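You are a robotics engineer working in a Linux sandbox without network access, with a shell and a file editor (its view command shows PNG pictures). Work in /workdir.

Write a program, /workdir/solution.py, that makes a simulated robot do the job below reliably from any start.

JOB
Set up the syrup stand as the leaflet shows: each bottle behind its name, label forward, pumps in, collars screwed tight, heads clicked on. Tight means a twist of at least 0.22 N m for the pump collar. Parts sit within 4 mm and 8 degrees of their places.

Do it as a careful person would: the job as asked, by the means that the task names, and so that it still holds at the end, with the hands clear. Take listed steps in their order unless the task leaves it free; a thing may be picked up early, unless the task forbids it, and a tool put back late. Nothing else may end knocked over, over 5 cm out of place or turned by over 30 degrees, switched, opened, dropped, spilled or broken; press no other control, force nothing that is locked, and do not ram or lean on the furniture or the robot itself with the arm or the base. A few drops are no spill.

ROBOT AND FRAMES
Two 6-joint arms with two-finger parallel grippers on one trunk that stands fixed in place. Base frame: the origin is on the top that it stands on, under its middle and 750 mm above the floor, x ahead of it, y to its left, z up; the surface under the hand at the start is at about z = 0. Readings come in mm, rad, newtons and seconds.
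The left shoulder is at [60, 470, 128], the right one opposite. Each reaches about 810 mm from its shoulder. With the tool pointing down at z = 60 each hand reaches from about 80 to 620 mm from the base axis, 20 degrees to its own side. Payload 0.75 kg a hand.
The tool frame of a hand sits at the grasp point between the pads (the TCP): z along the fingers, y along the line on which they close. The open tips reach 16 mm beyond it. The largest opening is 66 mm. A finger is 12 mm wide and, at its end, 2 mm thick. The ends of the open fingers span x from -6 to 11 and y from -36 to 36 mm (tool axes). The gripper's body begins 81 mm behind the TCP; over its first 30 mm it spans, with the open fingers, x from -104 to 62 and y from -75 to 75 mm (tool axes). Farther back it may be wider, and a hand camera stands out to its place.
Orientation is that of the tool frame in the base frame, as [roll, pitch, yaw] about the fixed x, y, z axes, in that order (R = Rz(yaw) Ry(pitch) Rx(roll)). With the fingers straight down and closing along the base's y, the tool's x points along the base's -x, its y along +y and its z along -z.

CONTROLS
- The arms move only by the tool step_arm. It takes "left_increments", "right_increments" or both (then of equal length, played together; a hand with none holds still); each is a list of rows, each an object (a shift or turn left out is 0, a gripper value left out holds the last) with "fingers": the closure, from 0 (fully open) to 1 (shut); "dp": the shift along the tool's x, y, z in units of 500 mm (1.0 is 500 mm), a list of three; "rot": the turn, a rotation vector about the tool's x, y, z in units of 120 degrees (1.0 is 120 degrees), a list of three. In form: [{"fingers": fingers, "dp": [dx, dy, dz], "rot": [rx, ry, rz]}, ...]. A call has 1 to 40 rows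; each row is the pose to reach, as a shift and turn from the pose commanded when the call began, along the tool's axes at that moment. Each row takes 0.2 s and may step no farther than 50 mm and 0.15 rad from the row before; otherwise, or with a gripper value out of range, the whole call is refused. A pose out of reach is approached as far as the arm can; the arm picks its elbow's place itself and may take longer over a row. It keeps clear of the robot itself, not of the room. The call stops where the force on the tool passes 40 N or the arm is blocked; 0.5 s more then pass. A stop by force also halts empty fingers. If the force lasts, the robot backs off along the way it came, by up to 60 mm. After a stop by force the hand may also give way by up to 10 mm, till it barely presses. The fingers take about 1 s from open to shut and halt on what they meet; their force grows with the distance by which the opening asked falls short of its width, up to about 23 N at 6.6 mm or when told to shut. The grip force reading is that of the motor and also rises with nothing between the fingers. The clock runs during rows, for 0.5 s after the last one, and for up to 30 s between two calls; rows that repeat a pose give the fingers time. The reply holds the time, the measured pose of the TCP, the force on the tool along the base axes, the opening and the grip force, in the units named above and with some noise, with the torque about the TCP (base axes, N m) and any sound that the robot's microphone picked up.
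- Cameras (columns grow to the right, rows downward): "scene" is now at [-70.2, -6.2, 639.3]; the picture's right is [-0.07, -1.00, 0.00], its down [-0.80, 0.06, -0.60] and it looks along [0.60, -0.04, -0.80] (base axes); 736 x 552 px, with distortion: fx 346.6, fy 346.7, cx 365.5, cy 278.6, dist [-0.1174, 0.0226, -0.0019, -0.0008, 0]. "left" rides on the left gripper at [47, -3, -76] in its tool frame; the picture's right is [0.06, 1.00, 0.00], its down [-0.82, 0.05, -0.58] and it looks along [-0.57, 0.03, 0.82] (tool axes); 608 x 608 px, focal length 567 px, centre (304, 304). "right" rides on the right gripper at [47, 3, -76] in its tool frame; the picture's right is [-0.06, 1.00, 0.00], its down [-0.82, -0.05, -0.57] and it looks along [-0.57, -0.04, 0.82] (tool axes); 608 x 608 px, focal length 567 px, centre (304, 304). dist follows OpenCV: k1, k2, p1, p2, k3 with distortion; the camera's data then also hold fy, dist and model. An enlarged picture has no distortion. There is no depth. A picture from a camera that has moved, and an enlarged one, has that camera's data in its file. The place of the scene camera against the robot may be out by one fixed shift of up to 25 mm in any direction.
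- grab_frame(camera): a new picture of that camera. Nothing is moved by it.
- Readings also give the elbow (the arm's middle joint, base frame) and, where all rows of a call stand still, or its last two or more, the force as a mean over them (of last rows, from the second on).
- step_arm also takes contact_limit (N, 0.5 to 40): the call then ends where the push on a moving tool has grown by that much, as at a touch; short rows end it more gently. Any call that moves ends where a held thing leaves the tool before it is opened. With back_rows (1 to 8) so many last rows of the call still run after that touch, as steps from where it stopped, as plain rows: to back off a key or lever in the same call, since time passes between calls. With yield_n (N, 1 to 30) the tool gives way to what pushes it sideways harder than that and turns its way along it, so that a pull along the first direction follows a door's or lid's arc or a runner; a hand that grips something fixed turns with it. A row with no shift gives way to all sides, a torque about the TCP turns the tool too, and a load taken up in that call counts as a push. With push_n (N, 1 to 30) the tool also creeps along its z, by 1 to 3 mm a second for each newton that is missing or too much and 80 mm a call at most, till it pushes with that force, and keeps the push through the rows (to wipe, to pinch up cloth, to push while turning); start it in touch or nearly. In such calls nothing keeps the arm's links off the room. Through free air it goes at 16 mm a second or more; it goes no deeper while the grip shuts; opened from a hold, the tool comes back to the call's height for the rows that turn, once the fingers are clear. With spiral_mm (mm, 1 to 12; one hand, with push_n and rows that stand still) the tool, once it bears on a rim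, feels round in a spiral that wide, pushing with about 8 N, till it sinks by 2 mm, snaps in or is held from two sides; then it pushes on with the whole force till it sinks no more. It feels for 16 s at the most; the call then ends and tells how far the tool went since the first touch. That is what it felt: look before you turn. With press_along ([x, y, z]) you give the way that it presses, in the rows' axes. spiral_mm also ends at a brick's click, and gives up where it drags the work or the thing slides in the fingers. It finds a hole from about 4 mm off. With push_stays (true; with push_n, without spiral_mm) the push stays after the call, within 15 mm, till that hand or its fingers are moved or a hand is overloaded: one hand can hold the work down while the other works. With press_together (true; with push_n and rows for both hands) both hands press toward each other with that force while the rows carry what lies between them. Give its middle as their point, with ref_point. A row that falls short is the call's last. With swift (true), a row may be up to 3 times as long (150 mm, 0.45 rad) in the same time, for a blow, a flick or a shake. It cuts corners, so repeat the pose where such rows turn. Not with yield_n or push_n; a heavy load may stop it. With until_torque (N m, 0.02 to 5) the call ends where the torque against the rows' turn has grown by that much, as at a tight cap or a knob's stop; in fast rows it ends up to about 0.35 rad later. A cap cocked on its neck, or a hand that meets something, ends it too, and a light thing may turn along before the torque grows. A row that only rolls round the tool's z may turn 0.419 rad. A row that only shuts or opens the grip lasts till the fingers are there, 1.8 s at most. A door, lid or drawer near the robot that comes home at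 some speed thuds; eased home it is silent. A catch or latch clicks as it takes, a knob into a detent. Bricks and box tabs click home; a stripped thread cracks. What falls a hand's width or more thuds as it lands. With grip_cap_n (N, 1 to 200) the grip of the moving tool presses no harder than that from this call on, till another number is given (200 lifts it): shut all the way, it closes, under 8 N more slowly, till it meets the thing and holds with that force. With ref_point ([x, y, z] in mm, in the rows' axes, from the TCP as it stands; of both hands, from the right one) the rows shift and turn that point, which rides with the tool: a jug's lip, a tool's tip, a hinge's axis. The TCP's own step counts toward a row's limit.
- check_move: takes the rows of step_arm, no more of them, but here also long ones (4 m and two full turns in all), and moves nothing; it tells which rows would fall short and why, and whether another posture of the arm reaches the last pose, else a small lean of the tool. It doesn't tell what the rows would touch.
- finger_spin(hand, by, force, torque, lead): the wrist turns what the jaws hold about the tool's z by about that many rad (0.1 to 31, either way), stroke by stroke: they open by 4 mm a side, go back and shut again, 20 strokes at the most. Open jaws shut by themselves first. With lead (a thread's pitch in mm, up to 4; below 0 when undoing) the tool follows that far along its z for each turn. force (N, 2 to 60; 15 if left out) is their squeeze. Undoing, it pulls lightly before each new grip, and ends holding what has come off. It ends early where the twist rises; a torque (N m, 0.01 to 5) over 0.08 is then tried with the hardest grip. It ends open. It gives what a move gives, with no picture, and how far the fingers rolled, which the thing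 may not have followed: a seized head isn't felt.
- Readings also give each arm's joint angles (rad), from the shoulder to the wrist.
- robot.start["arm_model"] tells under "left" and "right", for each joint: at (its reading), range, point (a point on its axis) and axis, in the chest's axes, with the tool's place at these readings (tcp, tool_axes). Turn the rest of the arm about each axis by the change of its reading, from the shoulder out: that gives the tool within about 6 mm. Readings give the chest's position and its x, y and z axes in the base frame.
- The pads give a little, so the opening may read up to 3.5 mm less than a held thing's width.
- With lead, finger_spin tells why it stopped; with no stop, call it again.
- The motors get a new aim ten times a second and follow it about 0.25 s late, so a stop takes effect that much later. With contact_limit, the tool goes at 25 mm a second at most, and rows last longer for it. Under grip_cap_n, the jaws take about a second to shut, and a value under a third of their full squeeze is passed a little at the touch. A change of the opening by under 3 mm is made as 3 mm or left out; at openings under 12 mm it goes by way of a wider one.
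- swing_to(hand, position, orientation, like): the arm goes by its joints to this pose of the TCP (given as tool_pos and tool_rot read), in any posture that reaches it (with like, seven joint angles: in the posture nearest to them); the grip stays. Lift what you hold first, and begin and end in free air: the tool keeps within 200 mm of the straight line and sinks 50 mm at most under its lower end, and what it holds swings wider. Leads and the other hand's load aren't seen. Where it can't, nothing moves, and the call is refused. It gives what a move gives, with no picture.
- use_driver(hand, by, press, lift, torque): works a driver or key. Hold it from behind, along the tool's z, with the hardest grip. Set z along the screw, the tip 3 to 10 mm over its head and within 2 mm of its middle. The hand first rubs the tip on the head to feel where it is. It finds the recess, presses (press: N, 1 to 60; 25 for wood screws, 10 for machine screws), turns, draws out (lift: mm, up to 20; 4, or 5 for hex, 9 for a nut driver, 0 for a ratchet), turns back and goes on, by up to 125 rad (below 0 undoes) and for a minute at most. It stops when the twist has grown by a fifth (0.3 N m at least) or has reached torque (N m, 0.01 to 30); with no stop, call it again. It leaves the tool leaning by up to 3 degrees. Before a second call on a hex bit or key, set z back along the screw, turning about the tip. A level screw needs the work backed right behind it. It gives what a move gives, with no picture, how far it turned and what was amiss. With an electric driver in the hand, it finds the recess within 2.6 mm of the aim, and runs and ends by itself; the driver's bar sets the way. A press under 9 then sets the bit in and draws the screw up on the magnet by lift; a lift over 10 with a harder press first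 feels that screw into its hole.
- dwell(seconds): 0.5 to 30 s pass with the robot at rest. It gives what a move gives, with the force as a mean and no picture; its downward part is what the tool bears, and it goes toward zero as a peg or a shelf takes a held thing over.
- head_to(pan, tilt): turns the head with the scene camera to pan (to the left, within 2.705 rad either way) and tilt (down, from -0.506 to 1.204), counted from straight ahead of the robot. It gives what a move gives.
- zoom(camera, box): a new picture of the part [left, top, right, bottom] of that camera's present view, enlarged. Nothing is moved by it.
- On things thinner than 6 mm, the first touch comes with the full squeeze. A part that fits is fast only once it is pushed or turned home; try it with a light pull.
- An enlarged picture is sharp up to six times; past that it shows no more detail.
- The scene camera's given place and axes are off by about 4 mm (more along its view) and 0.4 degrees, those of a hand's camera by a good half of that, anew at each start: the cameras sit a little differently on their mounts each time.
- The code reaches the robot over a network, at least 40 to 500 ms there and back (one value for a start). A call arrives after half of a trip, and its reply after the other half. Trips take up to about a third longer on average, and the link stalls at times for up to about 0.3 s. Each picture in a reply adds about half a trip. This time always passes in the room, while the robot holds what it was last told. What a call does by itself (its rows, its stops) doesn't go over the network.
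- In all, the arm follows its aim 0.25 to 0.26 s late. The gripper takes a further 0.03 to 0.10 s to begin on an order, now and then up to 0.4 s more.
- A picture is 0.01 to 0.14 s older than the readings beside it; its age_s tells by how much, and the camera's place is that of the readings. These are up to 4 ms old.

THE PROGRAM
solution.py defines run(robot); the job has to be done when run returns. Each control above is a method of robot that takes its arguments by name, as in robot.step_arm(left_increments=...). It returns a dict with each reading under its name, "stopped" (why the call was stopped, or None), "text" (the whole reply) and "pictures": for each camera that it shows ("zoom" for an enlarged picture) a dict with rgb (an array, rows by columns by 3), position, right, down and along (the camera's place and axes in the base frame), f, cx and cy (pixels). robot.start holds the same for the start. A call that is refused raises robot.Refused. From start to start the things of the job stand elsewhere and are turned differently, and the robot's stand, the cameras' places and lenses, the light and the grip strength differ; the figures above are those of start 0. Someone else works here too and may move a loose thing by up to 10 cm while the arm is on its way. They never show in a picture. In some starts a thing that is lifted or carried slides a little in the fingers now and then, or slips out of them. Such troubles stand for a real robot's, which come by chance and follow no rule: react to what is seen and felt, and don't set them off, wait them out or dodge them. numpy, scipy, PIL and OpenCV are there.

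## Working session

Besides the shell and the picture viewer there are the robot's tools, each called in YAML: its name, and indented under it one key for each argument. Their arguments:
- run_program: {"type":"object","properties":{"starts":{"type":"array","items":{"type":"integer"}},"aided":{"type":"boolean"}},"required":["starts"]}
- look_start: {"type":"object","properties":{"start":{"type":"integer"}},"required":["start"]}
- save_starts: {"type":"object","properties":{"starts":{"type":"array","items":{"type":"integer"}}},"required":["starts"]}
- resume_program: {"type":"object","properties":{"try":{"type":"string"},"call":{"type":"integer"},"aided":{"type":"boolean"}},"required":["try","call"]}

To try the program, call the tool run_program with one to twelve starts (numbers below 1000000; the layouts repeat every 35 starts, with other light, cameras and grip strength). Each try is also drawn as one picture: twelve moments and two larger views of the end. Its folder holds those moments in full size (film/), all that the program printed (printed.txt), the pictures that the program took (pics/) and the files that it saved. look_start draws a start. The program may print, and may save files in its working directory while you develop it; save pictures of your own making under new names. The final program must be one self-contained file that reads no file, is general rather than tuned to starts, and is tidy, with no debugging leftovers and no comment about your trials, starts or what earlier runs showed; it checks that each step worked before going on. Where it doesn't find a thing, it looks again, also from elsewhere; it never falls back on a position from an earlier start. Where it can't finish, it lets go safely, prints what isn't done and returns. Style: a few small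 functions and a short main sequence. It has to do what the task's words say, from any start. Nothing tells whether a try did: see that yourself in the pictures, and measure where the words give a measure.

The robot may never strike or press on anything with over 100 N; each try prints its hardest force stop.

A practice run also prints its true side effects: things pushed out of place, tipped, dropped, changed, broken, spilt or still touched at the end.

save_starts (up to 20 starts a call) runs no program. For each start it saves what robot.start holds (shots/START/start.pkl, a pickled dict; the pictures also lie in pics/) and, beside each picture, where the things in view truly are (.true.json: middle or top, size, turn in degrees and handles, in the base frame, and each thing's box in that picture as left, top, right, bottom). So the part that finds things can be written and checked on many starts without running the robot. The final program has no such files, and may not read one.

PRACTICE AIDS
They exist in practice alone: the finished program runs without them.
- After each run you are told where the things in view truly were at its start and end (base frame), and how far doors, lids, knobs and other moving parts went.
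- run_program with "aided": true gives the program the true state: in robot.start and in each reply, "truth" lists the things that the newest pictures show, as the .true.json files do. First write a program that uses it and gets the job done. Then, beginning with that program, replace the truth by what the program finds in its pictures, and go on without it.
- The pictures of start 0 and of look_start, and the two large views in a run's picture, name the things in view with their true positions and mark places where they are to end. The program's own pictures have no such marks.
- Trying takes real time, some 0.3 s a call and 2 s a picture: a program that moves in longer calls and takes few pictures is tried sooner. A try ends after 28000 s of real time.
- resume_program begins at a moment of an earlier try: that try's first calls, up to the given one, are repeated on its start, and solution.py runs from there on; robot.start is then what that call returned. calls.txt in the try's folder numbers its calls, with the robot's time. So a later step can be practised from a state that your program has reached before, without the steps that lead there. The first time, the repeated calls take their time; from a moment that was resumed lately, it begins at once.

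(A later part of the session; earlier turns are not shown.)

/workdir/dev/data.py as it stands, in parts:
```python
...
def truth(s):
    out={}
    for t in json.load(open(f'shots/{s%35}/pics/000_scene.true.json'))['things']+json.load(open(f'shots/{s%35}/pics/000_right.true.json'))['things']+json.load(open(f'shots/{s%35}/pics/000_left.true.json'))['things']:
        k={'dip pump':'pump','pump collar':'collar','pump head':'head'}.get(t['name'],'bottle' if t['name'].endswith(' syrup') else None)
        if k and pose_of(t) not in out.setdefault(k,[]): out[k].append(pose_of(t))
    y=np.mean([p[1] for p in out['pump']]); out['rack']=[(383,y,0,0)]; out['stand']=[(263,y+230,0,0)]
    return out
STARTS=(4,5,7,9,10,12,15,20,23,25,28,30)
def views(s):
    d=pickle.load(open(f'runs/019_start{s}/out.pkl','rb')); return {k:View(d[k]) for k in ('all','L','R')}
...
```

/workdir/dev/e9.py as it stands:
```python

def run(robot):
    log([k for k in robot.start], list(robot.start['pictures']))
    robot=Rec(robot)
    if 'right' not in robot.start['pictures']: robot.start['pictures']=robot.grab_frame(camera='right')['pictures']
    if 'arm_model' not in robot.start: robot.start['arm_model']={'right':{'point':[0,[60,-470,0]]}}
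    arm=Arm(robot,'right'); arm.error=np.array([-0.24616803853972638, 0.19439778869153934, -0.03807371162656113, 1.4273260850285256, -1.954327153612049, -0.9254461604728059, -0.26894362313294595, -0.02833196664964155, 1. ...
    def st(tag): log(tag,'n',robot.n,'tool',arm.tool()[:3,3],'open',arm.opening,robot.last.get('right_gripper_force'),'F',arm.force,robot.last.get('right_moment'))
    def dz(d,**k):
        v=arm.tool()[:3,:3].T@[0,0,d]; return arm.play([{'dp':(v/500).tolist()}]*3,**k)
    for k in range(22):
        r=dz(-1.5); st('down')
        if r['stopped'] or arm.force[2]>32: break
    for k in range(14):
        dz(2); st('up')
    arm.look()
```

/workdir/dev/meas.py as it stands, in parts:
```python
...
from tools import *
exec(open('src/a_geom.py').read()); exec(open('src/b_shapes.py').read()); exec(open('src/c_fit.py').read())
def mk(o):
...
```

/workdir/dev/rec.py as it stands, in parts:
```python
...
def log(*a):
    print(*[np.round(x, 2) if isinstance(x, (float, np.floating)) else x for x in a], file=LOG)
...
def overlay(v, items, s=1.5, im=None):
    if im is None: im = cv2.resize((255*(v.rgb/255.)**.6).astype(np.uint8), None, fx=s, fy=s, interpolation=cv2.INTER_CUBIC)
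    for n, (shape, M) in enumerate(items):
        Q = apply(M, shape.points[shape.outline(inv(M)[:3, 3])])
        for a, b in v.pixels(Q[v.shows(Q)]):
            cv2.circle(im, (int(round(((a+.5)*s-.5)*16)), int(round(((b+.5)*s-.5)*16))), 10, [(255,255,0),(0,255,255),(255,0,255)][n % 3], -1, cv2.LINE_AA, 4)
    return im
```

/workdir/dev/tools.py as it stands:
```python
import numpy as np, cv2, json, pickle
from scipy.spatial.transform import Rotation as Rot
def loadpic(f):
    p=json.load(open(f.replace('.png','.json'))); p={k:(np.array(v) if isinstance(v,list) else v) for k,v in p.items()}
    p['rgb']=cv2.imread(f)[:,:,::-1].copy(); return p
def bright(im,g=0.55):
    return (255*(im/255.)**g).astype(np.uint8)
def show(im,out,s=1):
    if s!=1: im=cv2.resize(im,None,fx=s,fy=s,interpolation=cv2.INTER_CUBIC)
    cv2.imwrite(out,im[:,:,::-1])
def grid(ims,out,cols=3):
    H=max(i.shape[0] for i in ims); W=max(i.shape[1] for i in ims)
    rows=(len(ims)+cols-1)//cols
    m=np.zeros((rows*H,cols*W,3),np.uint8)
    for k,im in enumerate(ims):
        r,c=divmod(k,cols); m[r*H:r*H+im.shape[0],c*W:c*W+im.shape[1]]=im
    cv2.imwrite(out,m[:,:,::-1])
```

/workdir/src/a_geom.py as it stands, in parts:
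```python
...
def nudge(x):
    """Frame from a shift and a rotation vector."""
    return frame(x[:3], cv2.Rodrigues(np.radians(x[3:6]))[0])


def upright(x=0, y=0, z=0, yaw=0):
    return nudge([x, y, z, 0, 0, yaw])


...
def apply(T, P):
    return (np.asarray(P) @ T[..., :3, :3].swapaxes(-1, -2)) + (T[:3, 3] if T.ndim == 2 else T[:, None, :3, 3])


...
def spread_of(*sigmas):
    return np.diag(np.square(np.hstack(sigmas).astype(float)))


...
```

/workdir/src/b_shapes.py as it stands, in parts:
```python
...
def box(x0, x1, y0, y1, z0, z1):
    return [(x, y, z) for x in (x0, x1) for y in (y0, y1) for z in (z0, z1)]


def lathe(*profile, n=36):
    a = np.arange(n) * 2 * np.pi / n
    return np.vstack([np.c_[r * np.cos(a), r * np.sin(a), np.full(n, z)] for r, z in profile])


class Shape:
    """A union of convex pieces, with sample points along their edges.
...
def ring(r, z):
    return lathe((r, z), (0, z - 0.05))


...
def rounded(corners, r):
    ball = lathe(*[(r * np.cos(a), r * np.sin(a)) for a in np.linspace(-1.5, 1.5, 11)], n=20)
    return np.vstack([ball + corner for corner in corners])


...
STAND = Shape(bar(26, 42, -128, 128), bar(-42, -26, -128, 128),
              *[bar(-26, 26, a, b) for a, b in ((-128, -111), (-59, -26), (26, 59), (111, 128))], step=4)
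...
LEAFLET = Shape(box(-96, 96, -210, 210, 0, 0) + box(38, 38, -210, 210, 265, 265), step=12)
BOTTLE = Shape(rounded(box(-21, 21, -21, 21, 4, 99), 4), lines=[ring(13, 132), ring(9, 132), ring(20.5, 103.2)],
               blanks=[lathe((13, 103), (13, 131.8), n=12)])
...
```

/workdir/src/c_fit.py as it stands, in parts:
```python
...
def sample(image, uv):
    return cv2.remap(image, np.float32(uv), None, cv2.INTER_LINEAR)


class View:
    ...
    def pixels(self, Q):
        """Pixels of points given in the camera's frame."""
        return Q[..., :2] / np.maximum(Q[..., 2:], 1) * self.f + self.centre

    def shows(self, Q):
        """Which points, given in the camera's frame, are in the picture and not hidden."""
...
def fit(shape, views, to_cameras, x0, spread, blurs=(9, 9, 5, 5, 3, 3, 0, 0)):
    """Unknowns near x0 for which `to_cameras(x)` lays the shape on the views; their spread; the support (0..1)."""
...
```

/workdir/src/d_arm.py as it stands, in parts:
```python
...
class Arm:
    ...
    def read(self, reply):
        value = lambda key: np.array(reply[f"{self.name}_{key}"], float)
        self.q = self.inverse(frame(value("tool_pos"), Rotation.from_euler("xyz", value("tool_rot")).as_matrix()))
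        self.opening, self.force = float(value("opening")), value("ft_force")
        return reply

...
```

View /workdir/tmp/a.png

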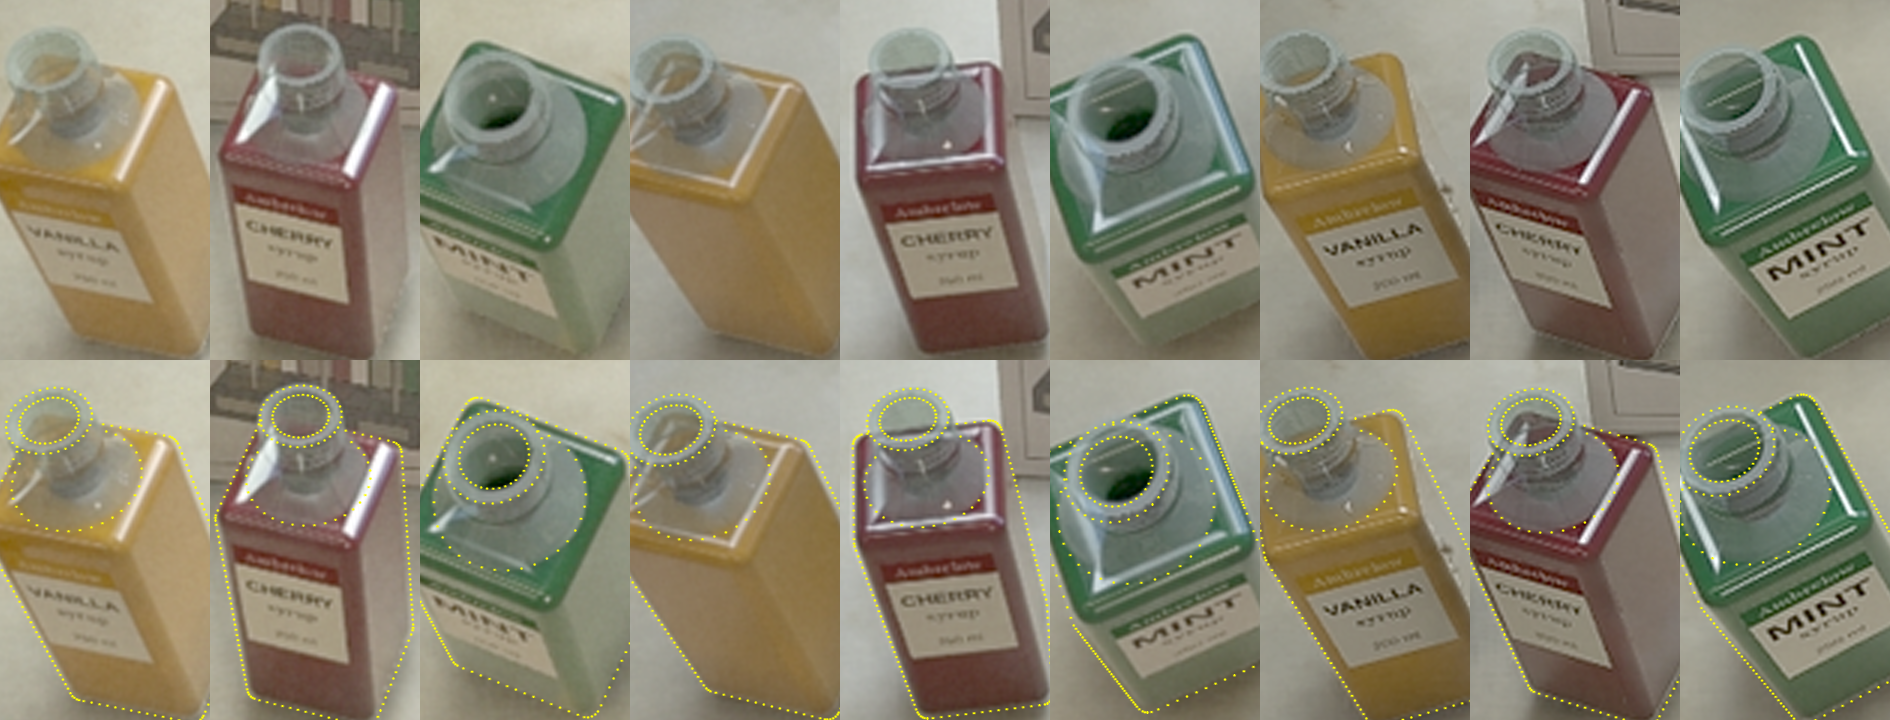

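```bash
cd /workdir; cat > tmp/s6.py <<'E'
exec(open('dev/data.py').read())
W=pickle.load(open('tmp/world.pkl','rb'))
D=[]
for s in STARTS:
    v=views(s)['L']; v.pose=W[s][0]; tr=truth(s); v.blockers=[]
    D+=[(v,upright(*q),[upright(*o) for o in tr['bottle'] if o!=q]) for q in tr['bottle']]
def make(hw,top,bot,r,rim,zr):
    w=hw-r
    return Shape(rounded(box(-w,w,-w,w,bot+r,top-r),r),lines=[ring(13,132),ring(9,132),ring(20.5,zr)]+([box(-hw,hw,-hw,hw,rim,rim)+[(0,0,rim-.1)]] if rim else []),blanks=[lathe((13,103),(13,131.8),n=12)])
def ev(*p):
    sh=make(*p); S=[];E=[]
    for v,T,oth in D:
        v.blockers=[(BOTTLE,o) for o in oth]
        x,c,sup=fit(sh,[v],lambda x:[inv(v.pose)@T@nudge(x)],np.zeros(6),spread_of([2,2,.5,.01,.01,6]),(3,0)); S.append(sup); E.append(x[[0,1,5]])
    E=np.array(E); print(p,'sup %.3f'%np.mean(S),'rms',np.sqrt((E**2).mean(0)),'max yaw %.1f'%np.abs(E[:,2]).max(),flush=True)
ev(25,103,0,4,0,103.2)
for hw in (22.5,23,23.5,24): ev(hw,102,2,4,0,103.2)
for top in (100,101,103): ev(23.2,top,2,4,0,103.2)
for bot in (0,4): ev(23.2,102,bot,4,0,103.2)
for r in (2,3,5): ev(23.2,102,2,r,0,103.2)
for rim in (96,98,100): ev(23.2,102,2,4,rim,103.2)
E
python3 tmp/s6.py
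```

```text
(25, 103, 0, 4, 0, 103.2) sup 0.754 rms [1.03 0.63 4.41] max yaw 10.3
(22.5, 102, 2, 4, 0, 103.2) sup 0.711 rms [1.26 1.16 7.22] max yaw 11.2
(23, 102, 2, 4, 0, 103.2) sup 0.747 rms [0.87 0.8  5.28] max yaw 9.7
(23.5, 102, 2, 4, 0, 103.2) sup 0.782 rms [0.67 0.57 3.64] max yaw 8.2
(24, 102, 2, 4, 0, 103.2) sup 0.829 rms [0.73 0.62 1.66] max yaw 4.0
(23.2, 100, 2, 4, 0, 103.2) sup 0.766 rms [0.89 0.69 5.29] max yaw 10.1
(23.2, 101, 2, 4, 0, 103.2) sup 0.759 rms [0.74 0.67 5.04] max yaw 9.1
(23.2, 103, 2, 4, 0, 103.2) sup 0.763 rms [0.81 0.68 4.61] max yaw 9.3
(23.2, 102, 0, 4, 0, 103.2) sup 0.777 rms [0.68 0.55 4.29] max yaw 8.4
(23.2, 102, 4, 4, 0, 103.2) sup 0.746 rms [1.05 0.71 5.16] max yaw 9.4
(23.2, 102, 2, 2, 0, 103.2) sup 0.807 rms [0.76 0.63 2.65] max yaw 6.0
(23.2, 102, 2, 3, 0, 103.2) sup 0.786 rms [0.74 0.61 3.65] max yaw 7.6
(23.2, 102, 2, 5, 0, 103.2) sup 0.740 rms [0.86 0.76 5.67] max yaw 9.7
(23.2, 102, 2, 4, 96, 103.2) sup 0.746 rms [0.62 0.57 3.7 ] max yaw 7.9
(23.2, 102, 2, 4, 98, 103.2) sup 0.744 rms [0.81 0.82 4.05] max yaw 7.6
(23.2, 102, 2, 4, 100, 103.2) sup 0.740 rms [0.92 0.67 4.05] max yaw 7.5
```

```bash
cd /workdir; python3 - <<'E'
s=open('tmp/s6.py').read()
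s=s[:s.index('ev(25,103')]+'''
for hw,r in ((24,3),(24,2),(24.3,4),(24.3,3),(24.6,4),(24.6,5),(23.7,2)): ev(hw,102,1,r,0,103.2)
for top in (100,101,103): ev(24.1,top,1,3,0,103.2)
for zr in (101,102,104): ev(24.1,102,1,3,0,zr)
for rim in (97,99): ev(24.1,102,1,3,rim,103.2)
'''
open('tmp/s6.py','w').write(s)
E
python3 tmp/s6.py
```

```text
(24, 102, 1, 3, 0, 103.2) sup 0.844 rms [0.88 0.77 1.15] max yaw 3.0
(24, 102, 1, 2, 0, 103.2) sup 0.825 rms [0.95 0.72 1.86] max yaw 4.1
(24.3, 102, 1, 4, 0, 103.2) sup 0.841 rms [0.86 0.75 1.44] max yaw 3.2
(24.3, 102, 1, 3, 0, 103.2) sup 0.824 rms [0.96 0.74 2.18] max yaw 4.7
(24.6, 102, 1, 4, 0, 103.2) sup 0.832 rms [0.95 0.71 2.09] max yaw 4.9
(24.6, 102, 1, 5, 0, 103.2) sup 0.846 rms [0.88 0.75 1.52] max yaw 3.1
(23.7, 102, 1, 2, 0, 103.2) sup 0.839 rms [0.91 0.77 0.96] max yaw 2.4
(24.1, 100, 1, 3, 0, 103.2) sup 0.823 rms [0.86 0.69 1.82] max yaw 3.9
(24.1, 101, 1, 3, 0, 103.2) sup 0.837 rms [0.91 0.76 1.63] max yaw 3.5
(24.1, 103, 1, 3, 0, 103.2) sup 0.838 rms [0.86 0.69 1.33] max yaw 2.9
(24.1, 102, 1, 3, 0, 101) sup 0.851 rms [0.84 0.77 1.46] max yaw 3.5
(24.1, 102, 1, 3, 0, 102) sup 0.831 rms [0.93 0.75 1.42] max yaw 3.7
(24.1, 102, 1, 3, 0, 104) sup 0.839 rms [0.85 0.74 1.55] max yaw 4.0
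(24.1, 102, 1, 3, 97, 103.2) sup 0.840 rms [0.84 0.71 1.14] max yaw 2.3
(24.1, 102, 1, 3, 99, 103.2) sup 0.820 rms [0.79 0.75 1.51] max yaw 3.2
```

```bash
cd /workdir; python3 - <<'E'
s=open('src/b_shapes.py').read()
a=s.index('BOTTLE = '); b=s.index('PUMP = ')
s=s[:a]+'''BOTTLE = Shape(rounded(box(-20.7, 20.7, -20.7, 20.7, 4.3, 98.7), 3.3), blanks=[lathe((13, 102), (13, 131.8), n=12)],
               lines=[ring(13, 132), ring(9, 132), ring(20.5, 103), box(-24.1, 24.1, -24.1, 24.1, 97, 97) + [(0, 0, 96.9)]])
'''+s[b:]
open('src/b_shapes.py','w').write(s)
E
cat > tmp/s7.py <<'E'
exec(open('dev/data.py').read())
W=pickle.load(open('tmp/world.pkl','rb'))
def col(v,T,P): 
    c=sample(v.rgb,v.pixels(apply(inv(v.pose)@T,P))[None])[0].astype(np.float32); return c
for name,P in (('collar',lathe((11,18),(14,16),n=12)),('head',lathe((4,20),(8,20),n=12)),('bottle',np.array(box(-20,20,-20,20,101,101)+box(-18,18,-18,18,101,101)+box(-22,22,-15,15,101,101)+box(-15,15,-22,22,101,101)))):
    A=[]
    for s in STARTS:
        V=views(s); tr=truth(s)
        for q in tr[name]:
            v=V['L' if q[1]>-55 else 'R']; v.pose=W[s][0]
            c=col(v,upright(*q),P); m=np.median(c,0)
            h=cv2.cvtColor(m[None,None]/255,cv2.COLOR_RGB2HSV)[0,0]
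            A.append([h[0],h[1],m.max()/np.percentile(v.rgb.max(2),75),m.max()])
    A=np.array(A); print(name)
    if name=='bottle':
        for k in range(3): print(A[k::3].min(0),A[k::3].max(0), np.round(A[k::3,0]))
    else: print(A.min(0),np.median(A,0),A.max(0))
for s in STARTS[:6]:
    v=views(s)['R']; v.pose=W[s][0]
    print([cv2.cvtColor(np.median(col(v,upright(x,y),lathe((5,0),(9,0),n=12)),0)[None,None]/255,cv2.COLOR_RGB2HSV)[0,0] for x,y in ((190,-100),(50,-150),(420,-430))])
E
python3 tmp/s7.py
```

```text
collar
[40.44  0.34  0.67 87.  ] [ 45.19   0.61   0.85 121.75] [ 67.3    0.72   1.03 159.5 ]
head
[180.     0.07   0.23  26.5 ] [211.2    0.19   0.44  63.75] [225.88   0.37   0.71  98.  ]
bottle
[32.6   0.37  0.76 93.  ] [ 50.     0.74   1.02 155.5 ] [44. 43. 50. 36. 40. 37. 36. 35. 37. 39. 42. 33.]
[ 2.    0.12  0.46 60.5 ] [357.57   0.51   0.72  97.5 ] [  2.   8. 329.   7.   6. 356. 357. 349. 347. 358. 356. 348.]
[115.47   0.21   0.49  56.  ] [167.41   0.54   0.8   87.  ] [145. 142. 167. 115. 154. 144. 133. 140. 137. 131. 138. 119.]
[array([21.25,  0.56,  0.17], dtype=float32), array([90.  ,  0.07,  0.53], dtype=float32), array([39.62,  0.43,  0.24], dtype=float32)]
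[array([15.  ,  0.34,  0.18], dtype=float32), array([86.67,  0.07,  0.47], dtype=float32), array([41.89,  0.47,  0.22], dtype=float32)]
[array([14.29,  0.16,  0.25], dtype=float32), array([188.71,   0.17,   0.72], dtype=float32), array([51.82,  0.33,  0.26], dtype=float32)]
[array([20.66,  0.5 ,  0.24], dtype=float32), array([50.2 ,  0.17,  0.58], dtype=float32), array([36.  ,  0.52,  0.3 ], dtype=float32)]
[array([21.82,  0.37,  0.24], dtype=float32), array([63.43,  0.12,  0.58], dtype=float32), array([36.56,  0.54,  0.23], dtype=float32)]
[array([17.75,  0.56,  0.25], dtype=float32), array([44.21,  0.12,  0.64], dtype=float32), array([33.  ,  0.48,  0.32], dtype=float32)]
```

```bash
cd /workdir; cat > tmp/s8.py <<'E'
exec(open('dev/data.py').read())
W=pickle.load(open('tmp/world.pkl','rb'))
R=[];ims=[]
for s in STARTS:
    v=views(s)['L']; v.pose=W[s][0]; tr=truth(s)
    for n,q in enumerate(tr['bottle']):
        v.blockers=[(BOTTLE,upright(*o)) for o in tr['bottle'] if o!=q]+[(STAND,W[s][1][0])]
        for k in range(4):
            M=inv(v.pose)@upright(*q)@upright(yaw=90*k)
            eye=inv(M)[:3,3]-[25,0,60]; cos=eye[0]/norm(eye)
            if cos<0.1: continue
            P=np.mgrid[25:26,-14:15:2,20:97:1][:,0].T.astype(float)
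            Q=apply(M,P); rgb=np.log(np.float32(sample(v.rgb,v.pixels(Q)))+10); vis=v.shows(Q.reshape(-1,3)).reshape(Q.shape[:2])
            z=P[:,0,2]; pale=rgb.min(2)
            L=np.median(pale[(z>=56)&(z<=76)]); B=np.median(pale[(z>=82)&(z<=88)]); B2=np.percentile(pale[(z>=78)&(z<=92)],25)
            R.append((k==0,cos,vis[(z>=56)&(z<=92)].mean(),L-B,L-B2,n,s))
R=np.array(R)
for lab in (1,0):
    print('label' if lab else 'plain')
    r=R[R[:,0]==lab]; r=r[np.argsort(r[:,1])]
    print(' '.join('%.2f:%.1f:%d(%.2f,%.2f)'%(x[1],x[2],x[5],x[3],x[4]) for x in r))
E
python3 tmp/s8.py
```

```text
label
0.21:1.0:0(0.34,0.69) 0.22:1.0:2(0.23,0.80) 0.22:1.0:2(0.73,0.73) 0.27:1.0:2(0.63,0.78) 0.28:1.0:2(0.63,0.81) 0.30:1.0:2(0.69,0.98) 0.33:1.0:2(0.66,0.87) 0.36:1.0:2(0.63,0.84) 0.38:1.0:2(0.72,1.11) 0.39:1.0:2(0.55,0.81) 0.42:1.0:1(1.04,1.36) 0.43:1.0:2(0.85,1.21) 0.43:1.0:0(0.83,1.09) 0.45:1.0:0(0.84,1.03) 0.49:1.0:2(0.73,1.17) 0.49:1.0:2(0.77,1.09) 0.50:1.0:1(1.03,1.19) 0.51:1.0:1(1.01,1.34) 0.51:1.0:0(0.75,1.09) 0.52:1.0:0(0.77,1.08) 0.54:1.0:1(1.08,1.26) 0.54:1.0:1(1.07,1.27) 0.55:1.0:1(0.92,1.24) 0.61:1.0:1(0.98,1.35) 0.61:1.0:0(1.05,1.30) 0.62:1.0:1(1.04,1.50)
plain
0.12:1.0:0(0.03,0.05) 0.12:1.0:0(-0.04,-0.01) 0.14:1.0:1(0.01,0.03) 0.14:1.0:2(0.04,0.06) 0.16:1.0:1(0.54,0.68) 0.16:1.0:2(0.01,0.07) 0.17:1.0:1(0.02,0.03) 0.17:1.0:2(0.14,0.18) 0.18:1.0:2(-0.03,0.01) 0.21:1.0:2(0.00,0.01) 0.23:1.0:2(-0.01,0.02) 0.24:1.0:1(0.12,0.16) 0.24:1.0:0(0.02,0.03) 0.24:1.0:0(-0.09,0.02) 0.25:1.0:0(0.19,0.25) 0.25:1.0:1(0.00,0.02) 0.29:1.0:1(0.06,0.08) 0.32:1.0:1(0.09,0.34) 0.33:1.0:1(0.00,0.06) 0.37:1.0:0(-0.06,0.00) 0.39:1.0:1(0.00,0.02) 0.39:1.0:0(0.00,0.04) 0.39:1.0:0(0.05,0.07) 0.43:1.0:0(-0.08,-0.05) 0.45:1.0:0(0.00,0.03) 0.51:0.9:0(0.15,0.34) 0.51:1.0:0(0.16,0.21) 0.58:0.9:0(0.11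,0.28) 0.58:1.0:1(0.00,0.20) 0.59:1.0:0(0.00,0.03) 0.60:1.0:1(-0.03,0.00) 0.62:1.0:1(0.78,0.88) 0.62:1.0:1(-0.04,0.19)
```

```bash
cd /workdir; cat >> tmp/s8.py <<'E'
bad=R[(R[:,0]==0)&(R[:,4]>.3)]; print(bad)
for x in bad:
    s=int(x[6]); v=views(s)['L']; v.pose=W[s][0]; T=upright(*truth(s)['bottle'][int(x[5])]); print(truth(s)['bottle'][int(x[5])])
    im=overlay(v,[],3); c=(v.pixels(apply(inv(v.pose)@T,[0,0,70]))*3).astype(int)
    ims.append(im[max(c[1]-180,0):c[1]+180,max(c[0]-120,0):c[0]+120])
grid(ims,'tmp/a.png',5)
E
python3 tmp/s8.py | tail -9
```

```text
0.12:1.0:0(0.03,0.05) 0.12:1.0:0(-0.04,-0.01) 0.14:1.0:1(0.01,0.03) 0.14:1.0:2(0.04,0.06) 0.16:1.0:1(0.54,0.68) 0.16:1.0:2(0.01,0.07) 0.17:1.0:1(0.02,0.03) 0.17:1.0:2(0.14,0.18) 0.18:1.0:2(-0.03,0.01) 0.21:1.0:2(0.00,0.01) 0.23:1.0:2(-0.01,0.02) 0.24:1.0:1(0.12,0.16) 0.24:1.0:0(0.02,0.03) 0.24:1.0:0(-0.09,0.02) 0.25:1.0:0(0.19,0.25) 0.25:1.0:1(0.00,0.02) 0.29:1.0:1(0.06,0.08) 0.32:1.0:1(0.09,0.34) 0.33:1.0:1(0.00,0.06) 0.37:1.0:0(-0.06,0.00) 0.39:1.0:1(0.00,0.02) 0.39:1.0:0(0.00,0.04) 0.39:1.0:0(0.05,0.07) 0.43:1.0:0(-0.08,-0.05) 0.45:1.0:0(0.00,0.03) 0.51:0.9:0(0.15,0.34) 0.51:1.0:0(0.16,0.21) 0.58:0.9:0(0.11,0.28) 0.58:1.0:1(0.00,0.20) 0.59:1.0:0(0.00,0.03) 0.60:1.0:1(-0.03,0.00) 0.62:1.0:1(0.78,0.88) 0.62:1.0:1(-0.04,0.19)
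[[ 0.    0.51  0.93  0.15  0.34  0.    4.  ]
 [ 0.    0.32  1.    0.09  0.34  1.    5.  ]
 [ 0.    0.62  1.    0.78  0.88  1.    7.  ]
 [ 0.    0.16  1.    0.54  0.68  1.   23.  ]]
(np.float64(292.0), np.float64(101.0), 0, 4.0)
(np.float64(391.0), np.float64(51.0), 0, 151.0)
(np.float64(392.0), np.float64(2.0), 0, -8.0)
(np.float64(424.0), np.float64(114.0), 0, 178.0)
```

View /workdir/tmp/a.png

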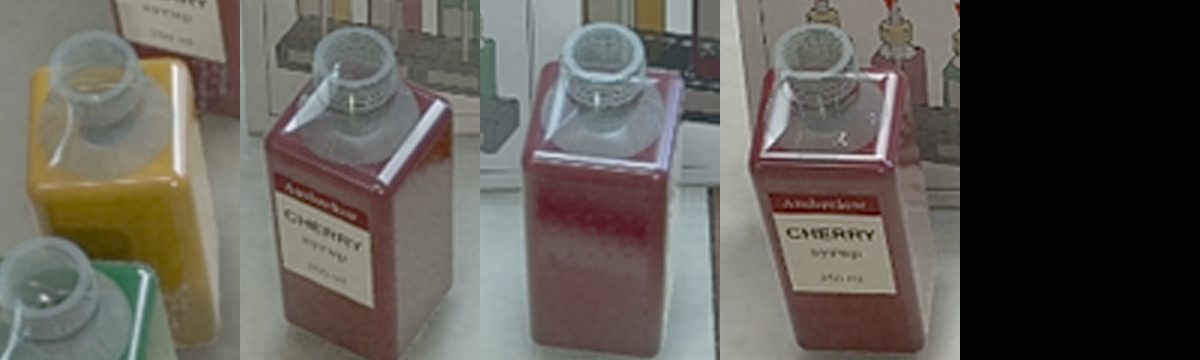

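```bash
cd /workdir; cat > tmp/s8.py <<'E'
exec(open('dev/data.py').read())
W=pickle.load(open('tmp/world.pkl','rb'))
R=[];ims=[]
LABEL=Shape(lines=[box(25,25,-19,19,38,80)+[(24.9,0,60)]],step=2)
for s in STARTS:
    v=views(s)['L']; v.pose=W[s][0]; tr=truth(s)
    for n,q in enumerate(tr['bottle']):
        v.blockers=[(BOTTLE,upright(*o)) for o in tr['bottle'] if o!=q]+[(STAND,W[s][1][0])]
        T=upright(*q); x,c,sup=fit(BOTTLE,[v],lambda x:[inv(v.pose)@T@nudge(x)],np.zeros(6),spread_of([2,2,1,.01,.01,4]),(3,0)); T=T@nudge(x)
        for k in range(4):
            M=inv(v.pose)@T@upright(yaw=90*k)
            eye=inv(M)[:3,3]-[25,0,60]; cos=eye[0]/norm(eye)
            if cos<0.18: continue
            x,c,sup=fit(LABEL,[v],lambda x:[M@nudge(x)],np.zeros(6),spread_of([.5,.7,.7,.01,.01,.01]),())
            P=np.mgrid[25:26,-14:15:1,40:97:1][:,0].T.astype(float)
            Q=apply(M,P); rgb=np.log(np.float32(sample(v.rgb,v.pixels(Q)))+10); vis=v.shows(Q.reshape(-1,3)).reshape(Q.shape[:2])
            z=P[:,0,2]; pale=rgb.min(2); lab=(z>=44)&(z<=76)
            L=np.median(pale[lab]); B2=np.percentile(pale[(z>=78)&(z<=92)],25)
            sat=np.median((rgb.max(2)-pale)[lab])
            R.append((k==0,cos,vis.mean(),sup,L-B2,sat,n,s))
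R=np.array(R)
for lab in (1,0):
    print('label' if lab else 'plain')
    r=R[R[:,0]==lab]; r=r[np.argsort(r[:,1])]
    print(' '.join('%.2f:%d(%.2f,%.2f,%.2f)'%(x[1],x[6],x[3],x[4],x[5]) for x in r))
E
python3 tmp/s8.py
```

```text
label
0.20:0(0.80,0.72,0.29) 0.22:2(0.94,0.97,0.24) 0.23:2(0.96,0.78,0.35) 0.27:2(0.95,0.88,0.22) 0.28:2(0.98,0.85,0.28) 0.30:2(0.97,1.01,0.09) 0.33:2(0.99,0.95,0.29) 0.36:2(0.99,0.95,0.29) 0.38:2(1.00,1.16,0.29) 0.40:2(0.98,0.90,0.18) 0.42:1(0.99,1.33,0.26) 0.43:0(0.99,1.09,0.32) 0.43:2(1.00,1.21,0.24) 0.46:0(0.77,1.06,0.36) 0.49:2(1.00,1.18,0.32) 0.49:2(1.00,1.10,0.22) 0.50:1(0.98,1.27,0.20) 0.51:1(0.98,1.34,0.22) 0.51:0(0.99,1.13,0.24) 0.52:0(0.99,1.11,0.11) 0.54:1(1.00,1.27,0.20) 0.54:1(0.99,1.28,0.28) 0.56:1(1.00,1.25,0.37) 0.61:1(1.00,1.32,0.31) 0.61:0(0.99,1.31,0.25) 0.62:1(1.00,1.51,0.26)
plain
0.18:2(0.48,-0.01,0.19) 0.21:2(0.55,0.01,0.12) 0.23:2(0.30,0.02,0.23) 0.23:1(0.38,0.19,0.29) 0.23:0(0.37,0.03,0.20) 0.25:0(0.57,0.02,0.59) 0.25:1(0.51,0.03,0.27) 0.26:0(0.54,0.27,0.53) 0.28:1(0.48,0.06,0.19) 0.32:1(0.55,0.28,0.15) 0.32:1(0.63,0.13,1.57) 0.37:0(0.43,-0.06,0.69) 0.38:0(0.35,0.08,0.67) 0.39:0(0.30,0.06,0.70) 0.39:1(0.56,0.02,0.27) 0.42:0(0.37,-0.08,0.97) 0.45:0(0.24,0.03,0.89) 0.51:0(0.60,0.86,0.85) 0.51:0(0.20,0.19,0.97) 0.58:0(0.31,0.34,0.61) 0.58:1(0.54,0.26,0.40) 0.59:0(0.29,0.03,1.05) 0.59:1(0.16,-0.03,0.64) 0.62:1(0.36,0.84,0.36) 0.63:1(0.21,0.13,0.64)
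```

```bash
cd /workdir; cat dev/e9.py | tail -9; cut -c1-220 runs/018_start37/log.txt | tail -22; cut -c1-200 runs/017_start37/log.txt | tail -16; grep -i "stopped" runs/015_start37/log.txt | cut -c1-260 | head -8
```

```text
    def st(tag): log(tag,'n',robot.n,'tool',arm.tool()[:3,3],'open',arm.opening,robot.last.get('right_gripper_force'),'F',arm.force,robot.last.get('right_moment'))
    def dz(d,**k):
        v=arm.tool()[:3,:3].T@[0,0,d]; return arm.play([{'dp':(v/500).tolist()}]*3,**k)
    for k in range(22):
        r=dz(-1.5); st('down')
        if r['stopped'] or arm.force[2]>32: break
    for k in range(14):
        dz(2); st('up')
    arm.look()
collar [ 262.71 -164.08  138.04] 0.92 0.87
shut n 8 tool [ 263.28 -164.03  156.11] open 34.0 8.8 F [4.6 7.8 0.7] [-0.12, -0.04, 0.0]
rolled 5.49 n 9 tool [ 263.63 -164.74  152.85] open 33.8 8.2 F [1.1 2.  3.2] [-0.29, 0.02, 0.05]
collar [ 263.52 -165.21  135.28] 0.77 0.86
shut n 15 tool [ 263.58 -165.23  155.49] open 33.4 9.0 F [0.5 1.1 0.1] [0.1, 0.07, 0.07]
rolled 5.49 n 16 tool [ 264.01 -164.33  152.1 ] open 33.2 8.4 F [0.3 2.5 7.8] [-0.18, 0.22, 0.01]
collar [ 263.69 -165.12  132.72] 0.87 0.84
shut n 23 tool [ 264.41 -164.63  151.86] open 34.0 9.0 F [4.  7.8 1.2] [-0.24, 0.16, -0.04]
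      [24 step_arm t=165] stopped in row 6 (right hand): the torque grew by the amount asked; the commanded pose is now the measured one
rolled 2.03 n 24 tool [ 264.1  -165.73  149.98] open 33.5 10.3 F [ 0.4 -0.3  1.1] [-0.02, 0.05, -0.14]
collar [ 262.17 -165.96  131.54] 0.87 0.9
shut n 30 tool [ 261.91 -165.41  151.02] open 33.5 32.7 F [ 3.3  4.6 -1.2] [-0.41, 0.02, 0.02]
      [31 step_arm t=174] stopped in row 5 (right hand): the torque grew by the amount asked; the commanded pose is now the measured one
rolled 0.10 n 31 tool [ 262.41 -165.52  151.12] open 33.4 32.0 F [-0.3  0.1 -0.8] [-0.09, 0.09, -0.03]
dwell n 32 tool [ 262.41 -165.52  151.12] open 33.4 32.2 F [-0.3  0.1 -0.8] [-0.02, 0.13, -0.06]
collar [ 262.98 -165.51  132.16] 0.77 0.83
turn 10.5 141.82 [0.2, -0.06, 0.3] [2.3 2.2 0.4] 32.6 []
turn 12.0 140.62 [0.15, -0.11, 0.35] [ 1.6  3.5 -0.1] 32.6 []
turn 13.5 139.53 [0.18, -0.1, 0.42] [ 0.4 -0.3  0.6] 32.6 []
turn 15.0 138.32 [0.21, -0.05, 0.47] [0.3 0.5 1.3] 32.5 []
turn 16.5 136.78 [0.22, -0.07, 0.47] [ 0.9 -0.9 -0.5] 32.5 []
turn 18.0 135.75 [0.18, -0.13, 0.5] [ 0.7 -1.2 -0.2] 32.6 []
turn 19.5 134.72 [0.23, -0.12, 0.52] [-0.5 -0.1 -0.1] 32.6 []
turn 21.0 133.11 [-0.23, 0.03, 0.58] [ 3.1  3.2 -0.4] 32.6 []
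turn 22.5 132.31 [-0.25, 0.19, 0.62] [5.  6.7 0.1] 32.6 []
turn 24.0 130.82 [-0.24, 0.14, 0.68] [ 5.9  7.2 -0.4] 32.6 []
      [24 finger_spin t=336] fingers rolled: 0.471 | strokes: 2 | stopped: the twist at the wrist rose to the torque asked for
spun n 24 tool [ 263.08 -164.13  151.05] open 51.8 0.1 F [-0.6  0.2  0.3] [-0.09, 0.14, -0.1]
      [30 finger_spin t=371] fingers rolled: 2.007 | strokes: 4
spun n 30 tool [ 261.   -166.73  158.12] open 52.2 0.1 F [-0.3  0.5  0.9] [-0.18, 0.12, 0.04]
      [35 finger_spin t=390] fingers rolled: 2.007 | strokes: 2
spun n 35 tool [ 265.53 -162.64  153.04] open 51.6 0.1 F [-2.2 -2.3 -2. ] [0.06, -0.09, 0.04]
      [26 step_arm t=58] stopped in row 9 (right hand): the force on the tool changed by as much as was asked; the commanded pose now lies on the row's line, as far along as the tool got
      [43 step_arm t=90] stopped in row 13 (right hand): the force on the tool changed by as much as was asked; the commanded pose now lies on the row's line, as far along as the tool got
      [62 step_arm t=121] stopped in row 5 (right hand): the force on the tool changed by as much as was asked; the commanded pose now lies on the row's line, as far along as the tool got
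      [75 finger_spin t=284] fingers rolled: 2.007 | strokes: 3 | stopped: the twist at the wrist rose to the torque asked for
      [97 step_arm t=324] stopped in row 7 (right hand): the force on the tool changed by as much as was asked; the commanded pose now lies on the row's line, as far along as the tool got
```

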